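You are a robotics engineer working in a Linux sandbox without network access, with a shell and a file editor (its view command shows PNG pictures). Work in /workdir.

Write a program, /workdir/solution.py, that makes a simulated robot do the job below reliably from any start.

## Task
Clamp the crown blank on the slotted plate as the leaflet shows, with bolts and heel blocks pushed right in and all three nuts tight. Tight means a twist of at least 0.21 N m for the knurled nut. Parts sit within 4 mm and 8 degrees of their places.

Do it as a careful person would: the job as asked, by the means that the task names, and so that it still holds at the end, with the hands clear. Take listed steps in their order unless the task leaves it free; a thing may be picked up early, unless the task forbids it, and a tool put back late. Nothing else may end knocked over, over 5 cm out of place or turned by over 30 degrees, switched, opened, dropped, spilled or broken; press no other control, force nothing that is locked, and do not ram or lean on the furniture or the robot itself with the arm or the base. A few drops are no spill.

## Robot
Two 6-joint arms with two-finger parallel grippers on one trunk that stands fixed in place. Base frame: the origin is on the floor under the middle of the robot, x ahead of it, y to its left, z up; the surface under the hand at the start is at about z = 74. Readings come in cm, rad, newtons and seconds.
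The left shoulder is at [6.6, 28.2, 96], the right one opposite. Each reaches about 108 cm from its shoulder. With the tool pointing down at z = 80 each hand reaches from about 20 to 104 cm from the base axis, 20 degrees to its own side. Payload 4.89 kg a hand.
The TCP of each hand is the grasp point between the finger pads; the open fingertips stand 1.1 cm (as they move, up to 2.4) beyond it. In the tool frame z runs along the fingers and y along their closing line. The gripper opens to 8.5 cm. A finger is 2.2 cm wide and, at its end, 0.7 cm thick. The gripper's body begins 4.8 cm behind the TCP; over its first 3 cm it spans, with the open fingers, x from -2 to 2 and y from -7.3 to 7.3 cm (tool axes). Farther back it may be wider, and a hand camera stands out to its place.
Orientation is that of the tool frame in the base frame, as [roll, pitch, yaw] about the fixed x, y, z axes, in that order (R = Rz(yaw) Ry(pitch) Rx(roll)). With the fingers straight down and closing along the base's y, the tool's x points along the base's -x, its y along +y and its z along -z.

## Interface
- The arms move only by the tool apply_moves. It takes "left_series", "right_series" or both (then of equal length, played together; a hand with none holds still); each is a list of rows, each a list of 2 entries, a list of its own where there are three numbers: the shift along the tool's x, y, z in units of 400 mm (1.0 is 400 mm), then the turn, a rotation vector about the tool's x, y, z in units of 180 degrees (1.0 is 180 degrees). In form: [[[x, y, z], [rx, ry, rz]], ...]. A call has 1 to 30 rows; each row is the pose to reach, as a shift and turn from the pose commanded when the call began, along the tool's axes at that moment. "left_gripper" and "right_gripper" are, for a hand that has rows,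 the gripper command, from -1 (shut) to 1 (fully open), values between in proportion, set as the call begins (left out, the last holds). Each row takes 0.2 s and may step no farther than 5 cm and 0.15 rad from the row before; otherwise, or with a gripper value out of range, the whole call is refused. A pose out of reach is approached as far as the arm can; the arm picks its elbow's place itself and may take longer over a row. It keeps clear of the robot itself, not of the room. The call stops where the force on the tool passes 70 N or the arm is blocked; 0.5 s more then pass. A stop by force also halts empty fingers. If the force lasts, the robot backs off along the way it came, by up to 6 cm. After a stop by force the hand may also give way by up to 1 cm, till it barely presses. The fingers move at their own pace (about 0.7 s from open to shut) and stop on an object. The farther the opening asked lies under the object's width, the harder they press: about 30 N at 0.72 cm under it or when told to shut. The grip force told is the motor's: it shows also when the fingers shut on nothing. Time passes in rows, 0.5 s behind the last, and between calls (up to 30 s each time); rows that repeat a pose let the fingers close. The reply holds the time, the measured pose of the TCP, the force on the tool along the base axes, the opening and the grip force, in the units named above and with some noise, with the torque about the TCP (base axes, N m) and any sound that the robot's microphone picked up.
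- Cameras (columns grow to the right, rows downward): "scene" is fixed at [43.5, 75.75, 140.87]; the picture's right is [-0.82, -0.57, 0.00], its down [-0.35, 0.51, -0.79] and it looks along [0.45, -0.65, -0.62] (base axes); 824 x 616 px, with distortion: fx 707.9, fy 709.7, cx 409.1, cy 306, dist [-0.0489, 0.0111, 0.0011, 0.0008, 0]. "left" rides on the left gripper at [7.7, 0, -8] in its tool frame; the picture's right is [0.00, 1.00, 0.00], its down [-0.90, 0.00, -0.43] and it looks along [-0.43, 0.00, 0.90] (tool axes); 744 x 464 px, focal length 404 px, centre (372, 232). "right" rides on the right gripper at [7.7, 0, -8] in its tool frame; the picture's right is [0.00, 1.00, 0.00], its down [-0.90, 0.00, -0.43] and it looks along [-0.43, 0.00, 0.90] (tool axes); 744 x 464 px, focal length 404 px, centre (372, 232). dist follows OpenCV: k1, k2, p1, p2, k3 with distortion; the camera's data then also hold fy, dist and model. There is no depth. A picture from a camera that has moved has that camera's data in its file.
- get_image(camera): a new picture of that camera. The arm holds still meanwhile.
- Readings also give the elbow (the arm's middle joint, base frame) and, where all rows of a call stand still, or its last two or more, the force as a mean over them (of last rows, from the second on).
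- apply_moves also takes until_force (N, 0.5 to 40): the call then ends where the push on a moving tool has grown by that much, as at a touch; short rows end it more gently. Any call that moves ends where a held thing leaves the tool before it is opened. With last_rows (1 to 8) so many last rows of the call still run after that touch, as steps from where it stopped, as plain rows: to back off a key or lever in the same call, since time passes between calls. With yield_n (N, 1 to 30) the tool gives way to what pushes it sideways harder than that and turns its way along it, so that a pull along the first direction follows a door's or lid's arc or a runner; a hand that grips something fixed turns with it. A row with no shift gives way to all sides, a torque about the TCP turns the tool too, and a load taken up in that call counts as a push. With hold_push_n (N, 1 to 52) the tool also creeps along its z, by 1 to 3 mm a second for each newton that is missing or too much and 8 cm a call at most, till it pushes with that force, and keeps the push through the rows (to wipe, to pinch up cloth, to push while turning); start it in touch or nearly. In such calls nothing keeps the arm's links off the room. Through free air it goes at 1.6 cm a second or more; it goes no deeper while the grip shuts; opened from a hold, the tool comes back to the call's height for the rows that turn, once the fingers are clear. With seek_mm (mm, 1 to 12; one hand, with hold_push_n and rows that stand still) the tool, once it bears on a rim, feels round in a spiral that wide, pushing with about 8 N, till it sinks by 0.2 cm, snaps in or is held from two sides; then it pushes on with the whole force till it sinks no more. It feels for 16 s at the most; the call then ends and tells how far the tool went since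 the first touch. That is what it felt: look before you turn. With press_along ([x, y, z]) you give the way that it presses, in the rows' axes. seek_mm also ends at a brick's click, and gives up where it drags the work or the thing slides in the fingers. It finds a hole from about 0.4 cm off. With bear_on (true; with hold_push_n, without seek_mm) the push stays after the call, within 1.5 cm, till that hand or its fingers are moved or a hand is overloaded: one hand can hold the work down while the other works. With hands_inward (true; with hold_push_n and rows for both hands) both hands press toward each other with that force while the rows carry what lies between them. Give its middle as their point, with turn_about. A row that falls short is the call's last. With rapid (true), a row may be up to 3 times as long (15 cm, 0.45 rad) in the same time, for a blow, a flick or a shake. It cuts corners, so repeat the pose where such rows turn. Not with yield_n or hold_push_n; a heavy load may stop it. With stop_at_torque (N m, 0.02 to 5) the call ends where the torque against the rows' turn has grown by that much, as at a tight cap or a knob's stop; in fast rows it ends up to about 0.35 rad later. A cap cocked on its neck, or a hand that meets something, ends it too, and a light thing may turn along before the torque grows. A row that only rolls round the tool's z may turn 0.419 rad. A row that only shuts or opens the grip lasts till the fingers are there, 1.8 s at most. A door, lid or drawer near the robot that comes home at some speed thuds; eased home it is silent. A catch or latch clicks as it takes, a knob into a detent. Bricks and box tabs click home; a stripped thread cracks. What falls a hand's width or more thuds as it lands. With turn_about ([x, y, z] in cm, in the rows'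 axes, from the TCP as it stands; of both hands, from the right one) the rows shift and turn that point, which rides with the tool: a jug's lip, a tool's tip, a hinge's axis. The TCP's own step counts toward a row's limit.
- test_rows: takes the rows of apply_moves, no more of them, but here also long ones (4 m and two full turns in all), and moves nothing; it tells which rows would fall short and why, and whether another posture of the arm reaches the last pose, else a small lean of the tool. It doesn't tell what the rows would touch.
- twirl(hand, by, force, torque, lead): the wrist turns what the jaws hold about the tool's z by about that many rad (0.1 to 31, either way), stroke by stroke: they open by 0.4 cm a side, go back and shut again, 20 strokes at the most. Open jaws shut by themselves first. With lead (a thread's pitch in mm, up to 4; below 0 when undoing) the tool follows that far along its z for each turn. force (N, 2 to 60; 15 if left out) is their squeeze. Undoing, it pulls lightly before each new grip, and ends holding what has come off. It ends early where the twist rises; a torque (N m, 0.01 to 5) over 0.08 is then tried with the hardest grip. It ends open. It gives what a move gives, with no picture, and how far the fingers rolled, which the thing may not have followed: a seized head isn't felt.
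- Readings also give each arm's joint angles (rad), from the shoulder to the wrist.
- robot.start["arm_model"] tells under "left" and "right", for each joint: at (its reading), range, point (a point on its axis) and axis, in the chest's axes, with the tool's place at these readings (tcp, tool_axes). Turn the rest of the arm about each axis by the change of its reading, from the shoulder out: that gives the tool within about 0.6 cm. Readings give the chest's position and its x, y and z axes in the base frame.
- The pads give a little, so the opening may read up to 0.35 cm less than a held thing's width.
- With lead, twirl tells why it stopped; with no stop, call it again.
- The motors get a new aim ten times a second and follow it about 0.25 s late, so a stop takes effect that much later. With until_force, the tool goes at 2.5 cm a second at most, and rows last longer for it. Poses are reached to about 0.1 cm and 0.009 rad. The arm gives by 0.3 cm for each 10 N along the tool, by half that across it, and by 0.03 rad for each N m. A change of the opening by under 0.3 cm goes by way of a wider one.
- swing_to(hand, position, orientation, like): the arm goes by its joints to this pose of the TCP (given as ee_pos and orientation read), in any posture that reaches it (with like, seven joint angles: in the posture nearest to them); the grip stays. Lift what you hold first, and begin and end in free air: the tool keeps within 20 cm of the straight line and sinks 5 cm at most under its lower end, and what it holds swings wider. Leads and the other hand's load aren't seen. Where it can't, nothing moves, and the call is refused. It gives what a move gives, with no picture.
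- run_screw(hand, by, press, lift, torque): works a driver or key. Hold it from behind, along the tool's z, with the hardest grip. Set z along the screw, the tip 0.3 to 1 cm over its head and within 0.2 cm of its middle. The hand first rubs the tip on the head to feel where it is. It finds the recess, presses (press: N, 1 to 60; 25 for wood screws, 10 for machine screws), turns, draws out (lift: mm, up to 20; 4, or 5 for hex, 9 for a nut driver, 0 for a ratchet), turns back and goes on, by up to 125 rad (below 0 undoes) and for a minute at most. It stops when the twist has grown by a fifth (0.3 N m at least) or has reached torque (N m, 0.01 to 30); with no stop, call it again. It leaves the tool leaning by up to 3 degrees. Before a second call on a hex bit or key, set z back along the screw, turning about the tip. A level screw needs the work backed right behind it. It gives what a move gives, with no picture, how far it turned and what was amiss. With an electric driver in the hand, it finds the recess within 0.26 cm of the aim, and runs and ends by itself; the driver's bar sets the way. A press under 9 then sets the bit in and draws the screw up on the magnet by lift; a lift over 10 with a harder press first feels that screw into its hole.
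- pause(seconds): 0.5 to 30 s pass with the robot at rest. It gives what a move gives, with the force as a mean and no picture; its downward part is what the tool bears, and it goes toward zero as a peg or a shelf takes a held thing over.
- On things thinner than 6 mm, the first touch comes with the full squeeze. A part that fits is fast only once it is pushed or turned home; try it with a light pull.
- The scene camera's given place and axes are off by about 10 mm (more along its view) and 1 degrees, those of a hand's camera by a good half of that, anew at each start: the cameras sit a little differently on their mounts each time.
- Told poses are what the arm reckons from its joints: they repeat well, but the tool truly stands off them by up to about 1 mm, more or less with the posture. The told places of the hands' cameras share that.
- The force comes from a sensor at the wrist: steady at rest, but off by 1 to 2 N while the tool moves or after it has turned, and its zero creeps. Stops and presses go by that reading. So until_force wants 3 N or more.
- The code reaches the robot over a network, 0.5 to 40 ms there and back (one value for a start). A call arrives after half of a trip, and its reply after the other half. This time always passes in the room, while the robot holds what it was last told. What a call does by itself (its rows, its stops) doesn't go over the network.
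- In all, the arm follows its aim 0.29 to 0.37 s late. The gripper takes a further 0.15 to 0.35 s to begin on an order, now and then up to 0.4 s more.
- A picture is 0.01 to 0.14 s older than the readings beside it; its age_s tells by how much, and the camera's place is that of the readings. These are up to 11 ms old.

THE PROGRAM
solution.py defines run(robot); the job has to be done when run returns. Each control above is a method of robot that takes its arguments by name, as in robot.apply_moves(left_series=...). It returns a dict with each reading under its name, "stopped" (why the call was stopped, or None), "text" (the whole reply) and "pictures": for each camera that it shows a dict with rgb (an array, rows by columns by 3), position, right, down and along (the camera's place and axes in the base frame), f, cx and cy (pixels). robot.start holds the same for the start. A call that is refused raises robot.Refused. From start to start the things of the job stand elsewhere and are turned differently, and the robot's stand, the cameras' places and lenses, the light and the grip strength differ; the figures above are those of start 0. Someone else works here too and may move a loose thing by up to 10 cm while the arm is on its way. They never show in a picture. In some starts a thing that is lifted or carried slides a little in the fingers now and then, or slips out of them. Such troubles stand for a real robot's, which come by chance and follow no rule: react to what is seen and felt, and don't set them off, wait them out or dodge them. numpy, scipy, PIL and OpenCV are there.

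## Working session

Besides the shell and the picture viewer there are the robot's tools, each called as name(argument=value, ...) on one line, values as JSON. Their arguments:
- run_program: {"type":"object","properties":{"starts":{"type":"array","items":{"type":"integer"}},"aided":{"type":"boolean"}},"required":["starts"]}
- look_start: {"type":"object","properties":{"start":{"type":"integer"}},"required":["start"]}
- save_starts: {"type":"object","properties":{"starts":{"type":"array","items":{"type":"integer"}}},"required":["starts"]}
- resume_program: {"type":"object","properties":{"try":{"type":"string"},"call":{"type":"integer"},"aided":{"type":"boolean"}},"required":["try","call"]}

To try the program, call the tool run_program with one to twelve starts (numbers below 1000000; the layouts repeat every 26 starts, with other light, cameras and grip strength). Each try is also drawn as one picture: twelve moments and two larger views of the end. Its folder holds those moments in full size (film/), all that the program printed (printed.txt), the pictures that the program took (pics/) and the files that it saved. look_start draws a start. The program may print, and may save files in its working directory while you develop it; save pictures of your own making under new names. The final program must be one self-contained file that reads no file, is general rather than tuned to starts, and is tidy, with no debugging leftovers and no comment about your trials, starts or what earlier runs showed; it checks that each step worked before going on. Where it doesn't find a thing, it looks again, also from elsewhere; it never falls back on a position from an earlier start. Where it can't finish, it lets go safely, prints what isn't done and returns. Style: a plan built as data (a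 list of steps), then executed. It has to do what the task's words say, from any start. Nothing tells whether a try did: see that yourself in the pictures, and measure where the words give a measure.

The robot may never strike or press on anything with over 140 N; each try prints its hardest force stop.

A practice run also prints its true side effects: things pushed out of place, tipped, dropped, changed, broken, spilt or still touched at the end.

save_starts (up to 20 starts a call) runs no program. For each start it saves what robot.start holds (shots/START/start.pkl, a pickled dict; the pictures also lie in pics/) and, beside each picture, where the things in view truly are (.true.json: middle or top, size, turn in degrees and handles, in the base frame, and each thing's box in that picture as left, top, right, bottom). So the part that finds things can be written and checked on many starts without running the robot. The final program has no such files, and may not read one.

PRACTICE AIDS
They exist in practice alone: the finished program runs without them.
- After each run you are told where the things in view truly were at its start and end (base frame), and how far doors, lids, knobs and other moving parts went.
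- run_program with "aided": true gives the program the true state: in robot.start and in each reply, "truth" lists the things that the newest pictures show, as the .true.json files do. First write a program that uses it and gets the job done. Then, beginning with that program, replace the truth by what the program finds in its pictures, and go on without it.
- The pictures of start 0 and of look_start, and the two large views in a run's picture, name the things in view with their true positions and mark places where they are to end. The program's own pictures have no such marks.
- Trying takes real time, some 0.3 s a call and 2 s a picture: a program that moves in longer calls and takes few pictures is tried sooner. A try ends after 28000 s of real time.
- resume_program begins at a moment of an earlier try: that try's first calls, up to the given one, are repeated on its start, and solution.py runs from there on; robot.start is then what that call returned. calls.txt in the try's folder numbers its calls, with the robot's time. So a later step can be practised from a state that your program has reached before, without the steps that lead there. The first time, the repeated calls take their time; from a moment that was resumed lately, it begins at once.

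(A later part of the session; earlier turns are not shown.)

run_program(starts=[286,290,291,292,293,294,295,296,297,299,303,309])

```text
start 286: the program ran to its end; ended at 1282 s after 657 calls; force stops 0; side effects: none; picture: runs/027_start286/film.png
truly, at the start (base frame, cm): crown blank middle [79.1, -5.6, 75.9], turned 169.0 degrees; rest button middle [67.2, -10.2, 75.1], turned 113.0 degrees; tee bolt middle [93.6, 27.5, 77.9], turned -13.0 degrees; heel block middle [72.8, 16.9, 76.2], turned 15.0 degrees; strap clamp middle [72.0, 29.0, 74.7], turned 92.0 degrees; clamp washer middle [93.3, -9.1, 76.0], turned -81.0 degrees; rest button middle [67.1, 0.2, 75.1], turned -38.0 degrees; tee bolt middle [87.6, 39.4, 77.9], turned 4.0 degrees; heel block middle [85.5, 27.9, 76.2], turned 13.0 degrees; strap clamp middle [78.6, 39.7, 74.7], turned -149.0 degrees; clamp washer middle [94.1, -14.2, 76.0], turned -81.0 degrees; rest button middle [79.2, 2.2, 76.3], turned -18.0 degrees; tee bolt middle [105.1, 39.8, 77.9], turned -19.0 degrees; heel block middle [86.6, 34.9, 76.2], turned -5.0 degrees; strap clamp middle [70.6, 38.6, 74.7], turned 15.0 degrees; clamp washer middle [95.0, -19.3, 76.0], turned -81.0 degrees
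truly, at the end (base frame, cm): crown blank middle [88.0, 9.0, 79.8], turned -176.0 degrees; tee bolt middle [90.8, 13.9, 79.2], turned 58.0 degrees; heel block middle [80.0, 9.0, 77.4], turned 0.0 degrees; strap clamp middle [81.9, 9.1, 80.2], turned 178.0 degrees; clamp washer middle [82.3, 9.1, 81.1], turned -57.0 degrees; rest button middle [86.4, 6.3, 76.8], turned 35.0 degrees; tee bolt middle [90.8, 4.1, 79.2], turned -63.0 degrees; heel block middle [92.0, 15.9, 77.4], turned 59.0 degrees; strap clamp middle [91.1, 14.2, 80.2], turned 57.0 degrees; clamp washer middle [90.8, 4.1, 81.1], turned -64.0 degrees; tee bolt middle [82.4, 9.0, 79.2], turned -2.0 degrees; heel block middle [92.0, 2.1, 77.4], turned -61.0 degrees; strap clamp middle [91.0, 3.7, 80.2], turned -63.0 degrees; clamp washer middle [90.9, 13.8, 81.1], turned -64.0 degrees; knurled nut middle [90.8, 13.8, 82.1], turned -41.0 degrees; knurled nut middle [82.4, 9.0, 82.1], turned -1.0 degrees
seat the knurled nut of the right slot: the part slipped out of the fingers
The crown blank is clamped and all three nuts are tight.

start 290: the program ran to its end; ended at 1492 s after 361 calls; force stops 0; side effects: none; picture: runs/027_start290/film.png
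truly, at the start (base frame, cm): crown blank middle [76.8, -33.3, 75.9], turned -82.0 degrees; rest button middle [62.3, -24.8, 75.1], turned 164.0 degrees; tee bolt middle [94.6, -2.7, 77.9], turned -30.0 degrees; heel block middle [83.3, 3.6, 76.2], turned 3.0 degrees; strap clamp middle [71.1, 3.5, 74.7], turned -13.0 degrees; clamp washer middle [101.0, -19.9, 76.0], turned -100.0 degrees; rest button middle [62.3, -20.3, 75.1], turned 42.0 degrees; tee bolt middle [83.6, 20.1, 77.9], turned 2.0 degrees; heel block middle [83.5, 13.4, 76.2], turned 33.0 degrees; strap clamp middle [73.9, 10.7, 74.7], turned -148.0 degrees; clamp washer middle [100.1, -25.0, 76.0], turned -100.0 degrees; rest button middle [61.3, -28.9, 75.1], turned 15.0 degrees; tee bolt middle [88.8, 19.7, 77.9], turned -16.0 degrees; heel block middle [71.6, 22.5, 76.2], turned 21.0 degrees; strap clamp middle [65.0, 23.2, 74.7], turned 45.0 degrees; clamp washer middle [99.2, -30.1, 76.0], turned -100.0 degrees
truly, at the end (base frame, cm): crown blank middle [76.8, -33.3, 75.9], turned -82.0 degrees; rest button middle [62.3, -24.8, 75.1], turned 164.0 degrees; tee bolt middle [94.6, -2.7, 77.9], turned -30.0 degrees; heel block middle [83.3, 3.6, 76.2], turned 3.0 degrees; strap clamp middle [71.1, 3.5, 74.7], turned -13.0 degrees; clamp washer middle [101.0, -19.9, 76.0], turned -100.0 degrees; rest button middle [62.3, -20.3, 75.1], turned 42.0 degrees; tee bolt middle [83.6, 20.1, 77.9], turned 2.0 degrees; heel block middle [83.5, 13.4, 76.2], turned 33.0 degrees; strap clamp middle [73.9, 10.7, 74.7], turned -148.0 degrees; clamp washer middle [100.1, -25.0, 76.0], turned -100.0 degrees; rest button middle [61.3, -28.9, 75.1], turned 15.0 degrees; tee bolt middle [88.8, 19.7, 77.9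], turned -16.0 degrees; heel block middle [71.6, 22.5, 76.2], turned 21.0 degrees; strap clamp middle [65.0, 23.2, 74.7], turned 45.0 degrees; clamp washer middle [99.2, -30.1, 76.0], turned -100.0 degrees
seat the rest button of the right slot: the fingers did not close on the rest button as they should
seat the rest button of the right slot: no rest button is to be found
seat the rest button of the right slot: no rest button is to be found
seat the rest button of the right slot: no rest button is to be found
seat the rest button of the right slot: no rest button is to be found
seat the rest button of the right slot: no rest button is to be found
seat the rest button of the right slot: no rest button is to be found
seat the rest button of the right slot: no rest button is to be found
Not done: seat the rest button of the right slot; seat the rest button of the left slot; seat the rest button of the near slot; seat the crown blank; seat the tee bolt of the right slot; seat the tee bolt of the left slot; seat the tee bolt of the near slot; seat the heel block of the right slot; seat the heel block of the left slot; seat the heel block of the near slot; seat the strap clamp of the right slot; seat the strap clamp of the left slot; seat the strap clamp of the near slot; seat the washer of the right slot; seat the washer of the left slot; seat the washer of the near slot; seat the knurled nut of the right slot; seat the knurled nut of the left slot; seat the knurled nut of the near slot; run the right nut down; run the near nut down; run the left nut down; tighten the left nut to 0.12 N m; tighten the near nut to 0.12 N m; tighten the right nut to 0.12 N m; tighten the right nut to 0.22 N m; tighten the near nut to 0.22 N m; tighten the left nut to 0.22 N m; tighten the left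 nut to 0.32 N m; tighten the near nut to 0.32 N m; tighten the right nut to 0.32 N m; look the clamp over

start 291: the program ran to its end; ended at 1111 s after 586 calls; force stops 0; side effects: none; picture: runs/027_start291/film.png
truly, at the start (base frame, cm): crown blank middle [77.9, -18.8, 75.9], turned 72.0 degrees; rest button middle [69.8, 8.7, 75.1], turned -125.0 degrees; tee bolt middle [87.1, 15.2, 77.9], turned 28.0 degrees; heel block middle [75.8, 11.7, 76.2], turned -19.0 degrees; strap clamp middle [67.4, 2.4, 74.7], turned 13.0 degrees; clamp washer middle [92.0, -24.5, 76.0], turned -86.0 degrees; rest button middle [94.7, -20.0, 75.1], turned 167.0 degrees; tee bolt middle [95.2, 15.9, 77.9], turned -2.0 degrees; heel block middle [79.6, 24.1, 76.2], turned 0.0 degrees; strap clamp middle [78.7, 18.1, 74.7], turned -173.0 degrees; clamp washer middle [92.4, -29.7, 76.0], turned -86.0 degrees; rest button middle [93.0, -5.4, 76.3], turned 95.0 degrees; tee bolt middle [88.4, 20.6, 77.9], turned 28.0 degrees; heel block middle [83.7, 34.0, 76.2], turned 34.0 degrees; strap clamp middle [71.5, 28.9, 74.7], turned 1.0 degrees; clamp washer middle [92.8, -34.9, 76.0], turned -86.0 degrees
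truly, at the end (base frame, cm): crown blank middle [83.0, -1.0, 79.8], turned 69.0 degrees; rest button middle [81.4, 1.7, 76.8], turned 160.0 degrees; tee bolt middle [85.8, -5.9, 79.2], turned -63.0 degrees; heel block middle [87.0, -8.0, 77.4], turned -60.0 degrees; strap clamp middle [86.0, -6.3, 80.2], turned -61.0 degrees; clamp washer middle [85.9, 3.8, 81.1], turned -65.0 degrees; rest button middle [81.5, -3.7, 76.8], turned -166.0 degrees; tee bolt middle [77.4, -1.0, 79.2], turned -2.0 degrees; heel block middle [87.0, 5.9, 77.4], turned 60.0 degrees; strap clamp middle [77.0, -1.0, 80.2], turned 178.0 degrees; clamp washer middle [77.3, -1.0, 81.1], turned -44.0 degrees; tee bolt middle [85.8, 3.9, 79.2], turned 58.0 degrees; heel block middle [75.0, -1.0, 77.4], turned 0.0 degrees; strap clamp middle [86.0, 4.2, 80.2], turned 58.0 degrees; clamp washer middle [85.8, -5.9, 81.1], turned -93.0 degrees; knurled nut middle [85.8, -5.8, 82.1], turned 83.0 degrees
seat the tee bolt of the left slot: the part slipped out of the fingers
seat the strap clamp of the left slot: the strap clamp lies otherwise than planned for
seat the strap clamp of the left slot: the strap clamp is no longer where it was
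The crown blank is clamped and all three nuts are tight.

start 292: the program ran to its end; ended at 1082 s after 561 calls; force stops 0; side effects: none; picture: runs/027_start292/film.png
truly, at the start (base frame, cm): crown blank middle [69.0, -14.5, 75.9], turned -126.0 degrees; rest button middle [97.4, -29.8, 75.1], turned 29.0 degrees; tee bolt middle [92.2, 14.4, 77.9], turned -10.0 degrees; heel block middle [67.3, 9.4, 76.2], turned -161.0 degrees; strap clamp middle [71.3, 16.7, 74.7], turned -103.0 degrees; clamp washer middle [91.5, -23.7, 76.0], turned -93.0 degrees; rest button middle [73.6, -41.3, 75.1], turned 114.0 degrees; tee bolt middle [98.3, 22.0, 77.9], turned 21.0 degrees; heel block middle [93.4, 28.3, 76.2], turned 35.0 degrees; strap clamp middle [78.3, 24.8, 74.7], turned -151.0 degrees; clamp washer middle [91.2, -28.9, 76.0], turned -93.0 degrees; rest button middle [97.9, -22.5, 75.1], turned -29.0 degrees; tee bolt middle [88.4, 26.5, 77.9], turned 3.0 degrees; heel block middle [84.8, 20.7, 76.2], turned -5.0 degrees; strap clamp middle [69.4, 35.5, 74.7], turned -177.0 degrees; clamp washer middle [91.0, -34.1, 76.0], turned -93.0 degrees
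truly, at the end (base frame, cm): crown blank middle [83.0, -1.0, 79.8], turned -126.0 degrees; rest button middle [81.4, -3.7, 76.8], turned 79.0 degrees; tee bolt middle [85.8, -5.8, 79.2], turned -62.0 degrees; heel block middle [87.0, -8.0, 77.4], turned 119.0 degrees; strap clamp middle [86.0, -6.2, 80.2], turned -62.0 degrees; clamp washer middle [77.3, -1.0, 81.1], turned -67.0 degrees; tee bolt middle [77.4, -1.0, 79.2], turned 178.0 degrees; heel block middle [75.0, -1.0, 77.4], turned 0.0 degrees; strap clamp middle [76.9, -1.0, 80.2], turned 179.0 degrees; clamp washer middle [85.9, 3.9, 81.1], turned -63.0 degrees; tee bolt middle [85.8, 3.9, 79.2], turned 58.0 degrees; heel block middle [87.1, 6.0, 77.4], turned 59.0 degrees; strap clamp middle [86.1, 4.2, 80.2], turned 59.0 degrees; clamp washer middle [85.8, -5.9, 81.1], turned -94.0 degrees; knurled nut middle [85.8, 3.8, 82.1], turned -95.0 degrees; knurled nut middle [77.4, -1.0, 82.1], turned 105.0 degrees
The crown blank is clamped and all three nuts are tight.

start 293: the program ran to its end; ended at 1235 s after 623 calls; force stops 0; side effects: none; picture: runs/027_start293/film.png
truly, at the start (base frame, cm): crown blank middle [77.8, -19.6, 75.9], turned 109.0 degrees; rest button middle [83.9, -38.3, 75.1], turned -146.0 degrees; tee bolt middle [95.6, 16.5, 77.9], turned 12.0 degrees; heel block middle [93.0, 8.2, 76.2], turned -33.0 degrees; strap clamp middle [69.4, 10.7, 74.7], turned -65.0 degrees; clamp washer middle [92.2, -19.8, 76.0], turned -90.0 degrees; rest button middle [65.2, -13.9, 75.1], turned -178.0 degrees; tee bolt middle [91.3, 22.3, 77.9], turned 12.0 degrees; heel block middle [84.8, 19.8, 76.2], turned 13.0 degrees; strap clamp middle [69.9,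 24.0, 74.7], turned -166.0 degrees; clamp washer middle [92.1, -25.0, 76.0], turned -90.0 degrees; rest button middle [99.0, -32.2, 75.1], turned -127.0 degrees; tee bolt middle [90.6, 28.4, 77.9], turned 21.0 degrees; heel block middle [79.3, 23.0, 76.2], turned -34.0 degrees; strap clamp middle [82.7, 31.8, 74.7], turned -134.0 degrees; clamp washer middle [92.1, -30.2, 76.0], turned -90.0 degrees
truly, at the end (base frame, cm): crown blank middle [83.0, -1.0, 79.8], turned 125.0 degrees; rest button middle [81.5, -3.7, 76.8], turned -101.0 degrees; tee bolt middle [77.4, -1.0, 79.2], turned -2.0 degrees; heel block middle [87.0, 5.9, 77.4], turned 59.0 degrees; strap clamp middle [86.0, -6.2, 80.2], turned -61.0 degrees; clamp washer middle [77.3, -1.0, 81.1], turned -124.0 degrees; tee bolt middle [85.8, -5.9, 79.2], turned -63.0 degrees; heel block middle [75.0, -1.0, 77.4], turned -1.0 degrees; strap clamp middle [86.1, 4.2, 80.2], turned 57.0 degrees; clamp washer middle [85.9, 3.8, 81.1], turned -67.0 degrees; tee bolt middle [85.8, 3.8, 79.2], turned 58.0 degrees; heel block middle [87.0, -7.9, 77.4], turned -61.0 degrees; strap clamp middle [77.0, -1.0, 80.2], turned 178.0 degrees; clamp washer middle [85.8, -5.9, 81.1], turned -33.0 degrees; knurled nut middle [85.8, -5.8, 82.1], turned -119.0 degrees; knurled nut middle [85.8, 3.8, 82.1], turned -87.0 degrees
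seat the heel block of the right slot: the part slipped out of the fingers
The crown blank is clamped and all three nuts are tight.

start 294: the program ran to its end; ended at 1113 s after 565 calls; force stops 0; side effects: none; picture: runs/027_start294/film.png
truly, at the start (base frame, cm): crown blank middle [75.0, -15.9, 75.9], turned -114.0 degrees; rest button middle [71.7, -3.4, 76.3], turned -6.0 degrees; tee bolt middle [80.1, 14.3, 77.9], turned 2.0 degrees; heel block middle [74.3, 18.1, 76.2], turned 3.0 degrees; strap clamp middle [65.3, 4.3, 74.7], turned -133.0 degrees; clamp washer middle [90.0, -24.6, 76.0], turned -94.0 degrees; rest button middle [98.7, -22.1, 75.1], turned -165.0 degrees; tee bolt middle [87.9, 22.2, 77.9], turned -4.0 degrees; heel block middle [92.0, 11.9, 76.2], turned -22.0 degrees; strap clamp middle [70.2, 23.6, 74.7], turned 174.0 degrees; clamp washer middle [89.6, -29.8, 76.0], turned -94.0 degrees; rest button middle [63.8, -21.3, 75.1], turned -14.0 degrees; tee bolt middle [91.1, 31.8, 77.9], turned -35.0 degrees; heel block middle [93.2, 25.7, 76.2], turned -170.0 degrees; strap clamp middle [80.3, 37.1, 74.7], turned 46.0 degrees; clamp washer middle [89.2, -35.0, 76.0], turned -94.0 degrees
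truly, at the end (base frame, cm): crown blank middle [83.0, -1.0, 79.8], turned -114.0 degrees; tee bolt middle [85.8, -5.9, 79.2], turned -62.0 degrees; heel block middle [87.0, -8.0, 77.4], turned -61.0 degrees; strap clamp middle [86.0, -6.2, 80.2], turned -61.0 degrees; clamp washer middle [77.4, -0.9, 81.1], turned -46.0 degrees; tee bolt middle [85.8, 3.9, 79.2], turned 58.0 degrees; heel block middle [74.9, -1.0, 77.4], turned -1.0 degrees; strap clamp middle [86.1, 4.2, 80.2], turned 57.0 degrees; clamp washer middle [85.9, 3.8, 81.1], turned -70.0 degrees; rest button middle [81.4, -3.7, 76.8], turned 35.0 degrees; tee bolt middle [77.4, -1.0, 79.2], turned -2.0 degrees; heel block middle [87.0, 5.9, 77.4], turned -121.0 degrees; strap clamp middle [77.0, -0.9, 80.2], turned 178.0 degrees; clamp washer middle [85.8, -5.9, 81.1], turned -33.0 degrees; knurled nut middle [85.8, -5.8, 82.1], turned -59.0 degrees; knurled nut middle [77.4, -1.0, 82.1], turned 112.0 degrees
The crown blank is clamped and all three nuts are tight.

start 295: the program ran to its end; ended at 1250 s after 667 calls; force stops 0; side effects: none; picture: runs/027_start295/film.png
truly, at the start (base frame, cm): crown blank middle [78.1, -12.9, 75.9], turned 111.0 degrees; rest button middle [67.0, -20.2, 75.1], turned -1.0 degrees; tee bolt middle [83.4, 23.2, 77.9], turned 32.0 degrees; heel block middle [74.1, 28.4, 76.2], turned -6.0 degrees; strap clamp middle [73.8, 21.4, 74.7], turned -5.0 degrees; clamp washer middle [92.4, -11.6, 76.0], turned -83.0 degrees; rest button middle [95.0, -5.1, 75.1], turned 96.0 degrees; tee bolt middle [87.1, 38.2, 77.9], turned -19.0 degrees; heel block middle [77.4, 35.7, 76.2], turned -17.0 degrees; strap clamp middle [65.9, 26.0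, 74.7], turned 135.0 degrees; clamp washer middle [93.1, -16.8, 76.0], turned -83.0 degrees; rest button middle [95.0, -1.2, 75.1], turned 174.0 degrees; tee bolt middle [78.4, 31.2, 77.9], turned -16.0 degrees; heel block middle [83.3, 30.9, 76.2], turned 23.0 degrees; strap clamp middle [64.9, 35.6, 74.7], turned 175.0 degrees; clamp washer middle [93.7, -21.9, 76.0], turned -83.0 degrees
truly, at the end (base frame, cm): crown blank middle [83.0, 9.0, 79.8], turned 127.0 degrees; tee bolt middle [77.4, 9.0, 79.2], turned -2.0 degrees; heel block middle [87.0, 2.1, 77.4], turned -61.0 degrees; strap clamp middle [86.0, 3.7, 80.2], turned -63.0 degrees; clamp washer middle [85.9, 13.8, 81.1], turned -66.0 degrees; tee bolt middle [85.8, 13.9, 79.2], turned 58.0 degrees; heel block middle [75.0, 9.0, 77.4], turned 0.0 degrees; strap clamp middle [77.0, 9.0, 80.2], turned 179.0 degrees; clamp washer middle [85.8, 4.1, 81.1], turned -67.0 degrees; rest button middle [81.4, 6.3, 76.8], turned -168.0 degrees; tee bolt middle [85.8, 4.1, 79.2], turned -63.0 degrees; heel block middle [87.0, 15.9, 77.4], turned 60.0 degrees; strap clamp middle [86.1, 14.2, 80.2], turned 57.0 degrees; clamp washer middle [77.4, 9.1, 81.1], turned -64.0 degrees; knurled nut middle [85.8, 13.8, 82.1], turned -122.0 degrees; knurled nut middle [77.4, 9.0, 82.1], turned 126.0 degrees
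seat the rest button of the left slot: the rest button is no longer where it was
The crown blank is clamped and all three nuts are tight.

start 296: the program ran to its end; ended at 1135 s after 583 calls; force stops 0; side effects: none; picture: runs/027_start296/film.png
truly, at the start (base frame, cm): crown blank middle [72.0, -20.9, 75.9], turned -162.0 degrees; rest button middle [76.8, -46.3, 75.1], turned 46.0 degrees; tee bolt middle [95.7, 13.5, 77.9], turned -14.0 degrees; heel block middle [84.6, 12.8, 76.2], turned 28.0 degrees; strap clamp middle [65.0, 12.8, 74.7], turned 79.0 degrees; clamp washer middle [92.9, -31.7, 76.0], turned -115.0 degrees; rest button middle [67.5, -40.0, 75.1], turned -49.0 degrees; tee bolt middle [88.2, 8.1, 77.9], turned -31.0 degrees; heel block middle [72.7, 11.9, 76.2], turned -5.0 degrees; strap clamp middle [79.9, 24.7, 74.7], turned 22.0 degrees; clamp washer middle [90.7, -36.4, 76.0], turned -115.0 degrees; rest button middle [97.3, -20.6, 75.1], turned 22.0 degrees; tee bolt middle [97.6, 23.1, 77.9], turned -9.0 degrees; heel block middle [84.3, 30.0, 76.2], turned -102.0 degrees; strap clamp middle [77.6, 33.8, 74.7], turned -137.0 degrees; clamp washer middle [88.5, -41.1, 76.0], turned -115.0 degrees
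truly, at the end (base frame, cm): crown blank middle [83.0, -6.0, 79.8], turned -147.0 degrees; tee bolt middle [77.4, -6.0, 79.2], turned -2.0 degrees; heel block middle [87.0, 0.9, 77.4], turned 59.0 degrees; strap clamp middle [86.0, -11.3, 80.2], turned -62.0 degrees; clamp washer middle [77.3, -6.0, 81.1], turned -110.0 degrees; rest button middle [81.5, -8.7, 76.8], turned 11.0 degrees; tee bolt middle [85.8, -10.9, 79.2], turned -63.0 degrees; heel block middle [87.0, -12.9, 77.4], turned -61.0 degrees; strap clamp middle [86.1, -0.8, 80.2], turned 57.0 degrees; clamp washer middle [85.8, -10.9, 81.1], turned -95.0 degrees; tee bolt middle [85.8, -1.1, 79.2], turned 58.0 degrees; heel block middle [75.0, -6.0, 77.4], turned 180.0 degrees; strap clamp middle [77.0, -6.0, 80.2], turned 179.0 degrees; clamp washer middle [85.9, -1.2, 81.1], turned -92.0 degrees; knurled nut middle [77.4, -6.0, 82.1], turned -93.0 degrees; knurled nut middle [85.8, -1.2, 82.1], turned -97.0 degrees
seat the rest button of the left slot: the rest button is no longer where it was
The crown blank is clamped and all three nuts are tight.

start 297: the program ran to its end; ended at 1227 s after 618 calls; force stops 0; side effects: none; picture: runs/027_start297/film.png
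truly, at the start (base frame, cm): crown blank middle [75.2, -28.5, 75.9], turned -84.0 degrees; rest button middle [65.1, -39.7, 75.1], turned -78.0 degrees; tee bolt middle [94.4, 15.2, 77.9], turned -23.0 degrees; heel block middle [84.5, 8.9, 76.2], turned 18.0 degrees; strap clamp middle [67.5, 7.6, 74.7], turned 162.0 degrees; clamp washer middle [90.2, -23.1, 76.0], turned -88.0 degrees; rest button middle [93.7, -41.0, 75.1], turned 171.0 degrees; tee bolt middle [92.5, 19.4, 77.9], turned -19.0 degrees; heel block middle [79.7, 18.0, 76.2], turned 32.0 degrees; strap clamp middle [72.0, 22.9, 74.7], turned -88.0 degrees; clamp washer middle [90.4, -28.3, 76.0], turned -88.0 degrees; rest button middle [60.6, -26.4, 75.1], turned 103.0 degrees; tee bolt middle [86.8, 29.5, 77.9], turned 10.0 degrees; heel block middle [80.8, 28.1, 76.2], turned 24.0 degrees; strap clamp middle [64.7, 22.5, 74.7], turned -62.0 degrees; clamp washer middle [90.6, -33.5, 76.0], turned -88.0 degrees
truly, at the end (base frame, cm): crown blank middle [83.0, -6.0, 79.8], turned -69.0 degrees; tee bolt middle [77.4, -6.0, 79.2], turned -2.0 degrees; heel block middle [87.0, -12.9, 77.4], turned -61.0 degrees; strap clamp middle [86.0, -11.2, 80.2], turned -62.0 degrees; clamp washer middle [85.7, -10.9, 81.1], turned -96.0 degrees; rest button middle [81.4, -8.7, 76.8], turned -124.0 degrees; tee bolt middle [85.8, -1.1, 79.2], turned 58.0 degrees; heel block middle [87.0, 0.9, 77.4], turned 59.0 degrees; strap clamp middle [77.0, -5.9, 80.2], turned 177.0 degrees; clamp washer middle [85.9, -1.1, 81.1], turned -79.0 degrees; tee bolt middle [85.8, -10.9, 79.2], turned 117.0 degrees; heel block middle [75.0, -6.0, 77.4], turned 0.0 degrees; strap clamp middle [86.1, -0.8, 80.2],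 turned 58.0 degrees; clamp washer middle [77.4, -5.9, 81.1], turned -139.0 degrees; knurled nut middle [77.4, -6.0, 82.1], turned -105.0 degrees; knurled nut middle [85.8, -10.8, 82.1], turned -178.0 degrees
seat the rest button of the right slot: the fingers did not close on the rest button as they should
The crown blank is clamped and all three nuts are tight.

start 299: the program ran to its end; ended at 1144 s after 585 calls; force stops 0; side effects: none; picture: runs/027_start299/film.png
truly, at the start (base frame, cm): crown blank middle [78.1, -17.7, 75.9], turned -90.0 degrees; rest button middle [83.7, -36.0, 74.7], turned 116.0 degrees; tee bolt middle [78.4, 21.0, 77.9], turned -7.0 degrees; heel block middle [77.9, 12.6, 76.2], turned 20.0 degrees; strap clamp middle [65.7, 16.8, 74.7], turned 99.0 degrees; clamp washer middle [91.7, -24.5, 76.0], turned -68.0 degrees; rest button middle [98.7, 1.4, 75.1], turned -68.0 degrees; tee bolt middle [91.0, 18.7, 77.9], turned -17.0 degrees; heel block middle [80.4, 25.5, 76.2], turned 17.0 degrees; strap clamp middle [70.6, 26.7, 74.7], turned -145.0 degrees; clamp washer middle [93.6, -29.3, 76.0], turned -68.0 degrees; rest button middle [67.6, -18.7, 75.1], turned -1.0 degrees; tee bolt middle [97.9, 22.7, 77.9], turned -21.0 degrees; heel block middle [78.1, 39.1, 76.2], turned -91.0 degrees; strap clamp middle [68.5, 41.7, 74.7], turned -117.0 degrees; clamp washer middle [95.5, -34.2, 76.0], turned -68.0 degrees
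truly, at the end (base frame, cm): crown blank middle [83.0, -1.0, 79.8], turned -90.0 degrees; tee bolt middle [85.8, -5.9, 79.2], turned -63.0 degrees; heel block middle [87.0, -8.0, 77.4], turned -61.0 degrees; strap clamp middle [86.0, -6.2, 80.2], turned -61.0 degrees; clamp washer middle [85.8, -5.9, 81.1], turned -97.0 degrees; rest button middle [81.5, -3.7, 76.8], turned -41.0 degrees; tee bolt middle [85.8, 3.9, 79.2], turned -122.0 degrees; heel block middle [87.0, 5.9, 77.4], turned 59.0 degrees; strap clamp middle [86.1, 4.2, 80.2], turned 57.0 degrees; clamp washer middle [77.4, -0.9, 81.1], turned -48.0 degrees; rest button middle [81.4, 1.7, 76.8], turned -56.0 degrees; tee bolt middle [77.4, -1.0, 79.2], turned -2.0 degrees; heel block middle [74.9, -1.0, 77.4], turned 180.0 degrees; strap clamp middle [77.0, -0.9, 80.2], turned 177.0 degrees; clamp washer middle [85.9, 3.9, 81.1], turned -39.0 degrees; knurled nut middle [85.8, -5.8, 82.1], turned -87.0 degrees
The crown blank is clamped and all three nuts are tight.

start 303: the program ran to its end; ended at 1336 s after 713 calls; force stops 0; side effects: none; picture: runs/027_start303/film.png
truly, at the start (base frame, cm): crown blank middle [76.4, -31.4, 75.9], turned 127.0 degrees; rest button middle [87.7, -48.7, 75.1], turned 46.0 degrees; tee bolt middle [96.6, 9.6, 77.9], turned -6.0 degrees; heel block middle [75.8, 12.0, 76.2], turned -4.0 degrees; strap clamp middle [78.0, 3.9, 74.7], turned -152.0 degrees; clamp washer middle [92.0, -32.3, 76.0], turned -92.0 degrees; rest button middle [96.7, -24.3, 75.1], turned 98.0 degrees; tee bolt middle [94.9, 1.1, 77.9], turned 40.0 degrees; heel block middle [83.0, 15.1, 76.2], turned -37.0 degrees; strap clamp middle [67.5, 11.9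, 74.7], turned 150.0 degrees; clamp washer middle [91.8, -37.5, 76.0], turned -92.0 degrees; rest button middle [85.9, -26.8, 75.1], turned 133.0 degrees; tee bolt middle [95.9, 16.5, 77.9], turned 11.0 degrees; heel block middle [75.5, 23.4, 76.2], turned 12.0 degrees; strap clamp middle [68.7, 25.8, 74.7], turned -129.0 degrees; clamp washer middle [91.6, -42.7, 76.0], turned -92.0 degrees
truly, at the end (base frame, cm): crown blank middle [83.0, -11.0, 79.8], turned 143.0 degrees; tee bolt middle [77.4, -11.0, 79.2], turned -2.0 degrees; heel block middle [87.0, -17.9, 77.4], turned -61.0 degrees; strap clamp middle [86.0, -5.8, 80.2], turned 58.0 degrees; clamp washer middle [85.9, -6.2, 81.1], turned -69.0 degrees; tee bolt middle [85.8, -15.9, 79.2], turned -63.0 degrees; heel block middle [74.9, -11.0, 77.4], turned -1.0 degrees; strap clamp middle [86.0, -16.2, 80.2], turned -62.0 degrees; clamp washer middle [77.4, -10.9, 81.1], turned -80.0 degrees; rest button middle [81.4, -13.7, 76.8], turned 178.0 degrees; tee bolt middle [85.8, -6.1, 79.2], turned 58.0 degrees; heel block middle [87.0, -4.1, 77.4], turned 60.0 degrees; strap clamp middle [77.0, -10.9, 80.2], turned 178.0 degrees; clamp washer middle [85.8, -15.9, 81.1], turned -95.0 degrees; knurled nut middle [77.4, -11.0, 82.1], turned -97.0 degrees; knurled nut middle [85.8, -15.8, 82.1], turned -131.0 degrees
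seat the heel block of the near slot: the heel block is no longer where it was
The crown blank is clamped and all three nuts are tight.

start 309: the program ran to its end; ended at 1394 s after 669 calls; force stops 0; side effects: none; picture: runs/027_start309/film.png
truly, at the start (base frame, cm): crown blank middle [81.8, -27.2, 75.9], turned -101.0 degrees; rest button middle [99.3, -43.9, 75.1], turned 173.0 degrees; tee bolt middle [98.7, 10.6, 77.9], turned 18.0 degrees; heel block middle [86.1, 15.8, 76.2], turned -10.0 degrees; strap clamp middle [72.4, 8.0, 74.7], turned 179.0 degrees; clamp washer middle [95.2, -23.4, 76.0], turned -77.0 degrees; rest button middle [78.0, -19.9, 75.1], turned 93.0 degrees; tee bolt middle [94.5, 20.4, 77.9], turned -19.0 degrees; heel block middle [90.9, 8.9, 76.2], turned 13.0 degrees; strap clamp middle [75.0, 18.4, 74.7], turned -153.0 degrees; clamp washer middle [96.4, -28.5, 76.0], turned -77.0 degrees; rest button middle [90.6, -40.6, 75.1], turned 141.0 degrees; tee bolt middle [91.1, 15.5, 77.9], turned 39.0 degrees; heel block middle [89.1, 21.9, 76.2], turned -8.0 degrees; strap clamp middle [83.0, 25.5, 74.7], turned 140.0 degrees; clamp washer middle [97.5, -33.5, 76.0], turned -77.0 degrees
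truly, at the end (base frame, cm): crown blank middle [88.0, -6.0, 79.8], turned -85.0 degrees; tee bolt middle [82.4, -6.0, 79.2], turned -2.0 degrees; strap clamp middle [91.0, -11.3, 80.2], turned -62.0 degrees; clamp washer middle [82.3, -6.0, 81.1], turned -68.0 degrees; tee bolt middle [90.8, -10.9, 79.2], turned -63.0 degrees; heel block middle [92.0, -12.9, 77.4], turned -60.0 degrees; strap clamp middle [82.0, -6.0, 80.2], turned 177.0 degrees; clamp washer middle [90.8, -10.9, 81.1], turned -52.0 degrees; rest button middle [86.4, -8.7, 76.8], turned -162.0 degrees; tee bolt middle [90.8, -1.1, 79.2], turned 58.0 degrees; heel block middle [80.0, -6.0, 77.4], turned 0.0 degrees; strap clamp middle [91.1, -0.8, 80.2], turned 60.0 degrees; clamp washer middle [90.9, -1.2, 81.1], turned -83.0 degrees; knurled nut middle [90.8, -1.2, 82.1], turned -69.0 degrees; knurled nut middle [82.4, -6.0, 82.1], turned 99.0 degrees; knurled nut middle [90.8, -10.8, 82.1], turned -103.0 degrees
The crown blank is clamped and all three nuts are tight.
```

```bash
cd /workdir && ls runs/027_start290 runs/027_start290/pics | head -100 && cat runs/027_start290/printed.txt && cat runs/027_start290/calls.txt | head -60
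```

```text
runs/027_start290:
calls.txt
film
film.png
pics
printed.txt
solution.py

runs/027_start290/pics:
000_left.json
000_left.png
000_right.json
000_right.png
000_scene.json
000_scene.png
003_left.json
003_left.png
006_left.json
006_left.png
008_left.json
008_left.png
010_left.json
010_left.png
013_left.json
013_left.png
015_left.json
015_left.png
018_left.json
018_left.png
022_right.json
022_right.png
024_right.json
024_right.png
026_right.json
026_right.png
029_right.json
029_right.png
031_right.json
031_right.png
034_right.json
034_right.png
036_right.json
036_right.png
039_right.json
039_right.png
049_right.json
049_right.png
051_right.json
051_right.png
054_right.json
054_right.png
057_right.json
057_right.png
059_right.json
059_right.png
061_right.json
061_right.png
063_right.json
063_right.png
065_right.json
065_right.png
068_right.json
068_right.png
071_right.json
071_right.png
073_right.json
073_right.png
075_right.json
075_right.png
079_left.json
079_left.png
081_left.json
081_left.png
083_left.json
083_left.png
085_left.json
085_left.png
087_left.json
087_left.png
090_left.json
090_left.png
094_right.json
094_right.png
096_right.json
096_right.png
098_right.json
098_right.png
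103_right.json
103_right.png
105_right.json
105_right.png
107_right.json
107_right.png
110_right.json
110_right.png
112_right.json
112_right.png
114_right.json
114_right.png
116_right.json
seat the rest button of the right slot: the fingers did not close on the rest button as they should
seat the rest button of the right slot: no rest button is to be found
seat the rest button of the right slot: no rest button is to be found
seat the rest button of the right slot: no rest button is to be found
seat the rest button of the right slot: no rest button is to be found
seat the rest button of the right slot: no rest button is to be found
seat the rest button of the right slot: no rest button is to be found
seat the rest button of the right slot: no rest button is to be found
Not done: seat the rest button of the right slot; seat the rest button of the left slot; seat the rest button of the near slot; seat the crown blank; seat the tee bolt of the right slot; seat the tee bolt of the left slot; seat the tee bolt of the near slot; seat the heel block of the right slot; seat the heel block of the left slot; seat the heel block of the near slot; seat the strap clamp of the right slot; seat the strap clamp of the left slot; seat the strap clamp of the near slot; seat the washer of the right slot; seat the washer of the left slot; seat the washer of the near slot; seat the knurled nut of the right slot; seat the knurled nut of the left slot; seat the knurled nut of the near slot; run the right nut down; run the near nut down; run the left nut down; tighten the left nut to 0.12 N m; tighten the near nut to 0.12 N m; tighten the right nut to 0.12 N m; tighten the right nut to 0.22 N m; tighten the near nut to 0.22 N m; tighten the left nut to 0.22 N m; tighten the left nut to 0.32 N m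; tighten the near nut to 0.32 N m; tighten the right nut to 0.32 N m; look the clamp over
1 2.1 s apply_moves
2 3.7 s apply_moves
3 3.7 s get_image
4 5.3 s apply_moves
5 5.3 s get_image
6 7.1 s apply_moves
7 7.1 s get_image
8 8.6 s apply_moves
9 8.6 s get_image
10 11.5 s apply_moves
11 11.5 s get_image
12 14.4 s apply_moves
13 14.4 s get_image
14 20.1 s apply_moves
15 20.1 s get_image
16 24.9 s apply_moves
17 27.6 s apply_moves
18 27.6 s get_image
19 29.3 s apply_moves
20 29.3 s get_image
21 31.0 s apply_moves
22 31.0 s get_image
23 32.7 s apply_moves
24 32.7 s get_image
25 35.3 s apply_moves
26 35.3 s get_image
27 38.3 s apply_moves
28 38.3 s get_image
29 43.3 s apply_moves
30 43.3 s get_image
31 76.3 s apply_moves
32 76.3 s get_image
33 77.8 s apply_moves
34 80.4 s apply_moves
35 81.8 s apply_moves
36 83.2 s apply_moves
37 84.4 s apply_moves
38 87.3 s apply_moves
39 88.9 s apply_moves
40 88.9 s get_image
41 91.6 s apply_moves
42 91.6 s get_image
43 96.2 s apply_moves
44 96.2 s get_image
45 129.2 s apply_moves
46 129.2 s get_image
47 130.8 s apply_moves
48 130.8 s get_image
49 132.5 s apply_moves
50 132.5 s get_image
51 134.0 s apply_moves
52 134.0 s get_image
53 135.1 s apply_moves
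54 135.1 s get_image
55 136.8 s apply_moves
56 136.8 s get_image
57 164.3 s apply_moves
58 164.3 s get_image
59 167.0 s apply_moves
60 167.0 s get_image
```

```bash
cd /workdir && wc -l src/*.py && cat mk.py rl.py lib.py t25.py
```

```text
  116 src/a_geometry.py
   92 src/b_shapes.py
  248 src/c_catalogue.py
  215 src/d_vision.py
  128 src/e_arm.py
  332 src/f_world.py
  287 src/g_planning.py
  410 src/h_job.py
   63 src/i_plan.py
 1891 total
# mk.py [final] [stop=TEXT] [exp=FILE] [resume=TRYDIR:N]
import sys,glob,pickle,base64,zlib,py_compile
o=dict(a.split('=',1) if '=' in a else (a,1) for a in sys.argv[1:])
s=''.join(open(f).read() for f in sorted(glob.glob('src/[a-z]_*.py')))
if 'final' not in o:
    s+=open('dev/wrap.py').read()
    if 'stop' in o: s+=f"_D.STOP={o['stop']!r}\n"
    if 'exp' in o: s+=open(f"dev/{o['exp']}.py").read()+"\n_D.EXP=exp\n"
    if 'resume' in o:
        d,n=o['resume'].split(':'); L=pickle.load(open(glob.glob(f'runs/{d}')[0]+'/log.pkl','rb')); n=int(n)
        s+=f"_D.RESUME={base64.b64encode(zlib.compress(pickle.dumps((n,L['states'][n][1]))))!r}\n"
open('solution.py','w').write(s); py_compile.compile('solution.py',doraise=True)
from lib import *
KK={k.name:k for k in MOVABLE+(LEAFLET,PLATE)}
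def restore(j,s):
    w=j.world; A={a.side:a for a in j.arms}
    for side,*v in s['arms']: a=A[side]; a.frame,a.mount,a.lag,a.table_tint=v
    w.things=[Thing(KK[n],*v) for n,*v in s['things']]; w.table=s['table']; w.spots=s['spots']; w.plate=next((t for t in w.things if t.kind is PLATE),None)
    j.seated={(KK[n],k):w.things[i] for (n,k),i in s['seated'].items()}; j.planner.active=A.get(s['active']); j.load=s['load'] and Thing(KK[s['load'][0]],s['load'][1]); j.last_seen=s['last']; j.twists=s['twists']
class Run:
    def __init__(s,d):
        s.d=glob.glob('runs/'+d)[0]; L=pickle.load(open(s.d+'/log.pkl','rb')); s.start=L['start']; s.log={e['n']:e for e in L['log']}; s.states=L['states']; s.job=Job(s); s.files=dict(zip(s.log,sorted((f for f in glob.glob(s.d+'/pics/*.png') if '/000_' not in f),key=lambda f:int(f.split('/')[-1].split('_')[0])))); s.arms={a.side:a for a in s.job.arms}
    def pic(s,n,state=True):
        e=s.log[n]; a=s.arms[e['side']]
        if state: restore(s.job,e['state'])
        a.gap=e['gap']; return Picture(a,dict(e['shot'],rgb=cv2.imread(s.files[n])[...,::-1]))
    def by(s,*names): return [n for n,e in s.log.items() if e['by'] in names]
    def held(s): return [n for n,e in s.log.items() if e['state']['load']]
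    def true(s,n,t):
        c=[u for u in s.log[n]['truth'] or [] if u['name']==NAMES.get(t.kind.name,t.kind.name)]
        return min(c,key=lambda u:norm(u['centre']-t.middle)) if c else None
def runs(p): return [Run(d[5:]) for d in sorted(glob.glob('runs/'+p))]
import glob,pickle,time,sys
exec(compile(''.join(open(f).read() for f in sorted(glob.glob('src/[a-z]_*.py'))),'all.py','exec'))
open('all.py','w').write(''.join(open(f).read() for f in sorted(glob.glob('src/[a-z]_*.py'))))
from mont import mont,gam
np.set_printoptions(suppress=True,precision=2,linewidth=170)
def overlay(p,things,box=None,size=None,flip=True,g=.8):
    if box is None: box=(0,0,744,464)
    elif isinstance(box,Thing):
        uv=p.project(box.hull); c=(uv.min(0)+uv.max(0))/2; h=np.ptp(uv,axis=0).max()/2+12; box=(*(c-h),*(c+h))
    sc=(size or 744)/(box[2]-box[0])
    M=np.array([[-sc,0,sc*box[2]],[0,-sc,sc*box[3]]]); im=cv2.warpAffine(gam(p.image,g),M,(int(round((box[2]-box[0])*sc)),int(round((box[3]-box[1])*sc))),flags=cv2.INTER_CUBIC)
    for t in things:
        P,uv,_=p.outline(t.kind.shape,t.pose)
        for q in uv[p.sees(P)]@M[:,:2].T+M[:,2]: cv2.circle(im,(int(q[0]*8),int(q[1]*8)),4,(255,0,0),-1,cv2.LINE_AA,3)
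    return im
NAMES={'washer':'clamp washer'}
def versus(t,truth):
    c=[u for u in truth if u['name']==NAMES.get(t.kind.name,t.kind.name)]
    if not c: return ''
    u=min(c,key=lambda u:norm(u['centre']-t.middle)); s='%.2f'%norm(u['centre']-t.middle)
    if t.kind.symmetry<3: s+='/%.0f'%np.degrees(wrap(yaw_of(t.pose)-rad(u['yaw']),2*PI/t.kind.symmetry))
    return s
# replay of surveys
from rl import *
import os
for pat in sys.argv[1:]:
  for d in sorted(glob.glob('runs/'+pat)):
    if not os.path.exists(d+'/log.pkl'): continue
    r=Run(d[5:]); a=sorted(r.states)[1]; vs=[n for n in r.by('view') if n<=a]; pics=[r.pic(n) for n in vs]; restore(r.job,r.states[a][1]); w=r.job.world
    old=w.loose(); w.things=[t for t in w.things if t.fixed]; t=time.process_time(); w.take_stock(pics)
    diff=[(x.kind.name,x.middle.round(1),round(np.degrees(lean_of(x.pose))),round(x.score,2)) for x in w.loose() if not any(y.kind is x.kind and within(x.kind,x.pose,y.pose,(.2,.1)) for y in old)]
    print(d[5:].replace('_start','_'),len(old),len(w.loose()),'%.0fs'%(time.process_time()-t),'%.2f'%min(x.score for x in w.loose()),diff or '',end=' | ',flush=True)
```

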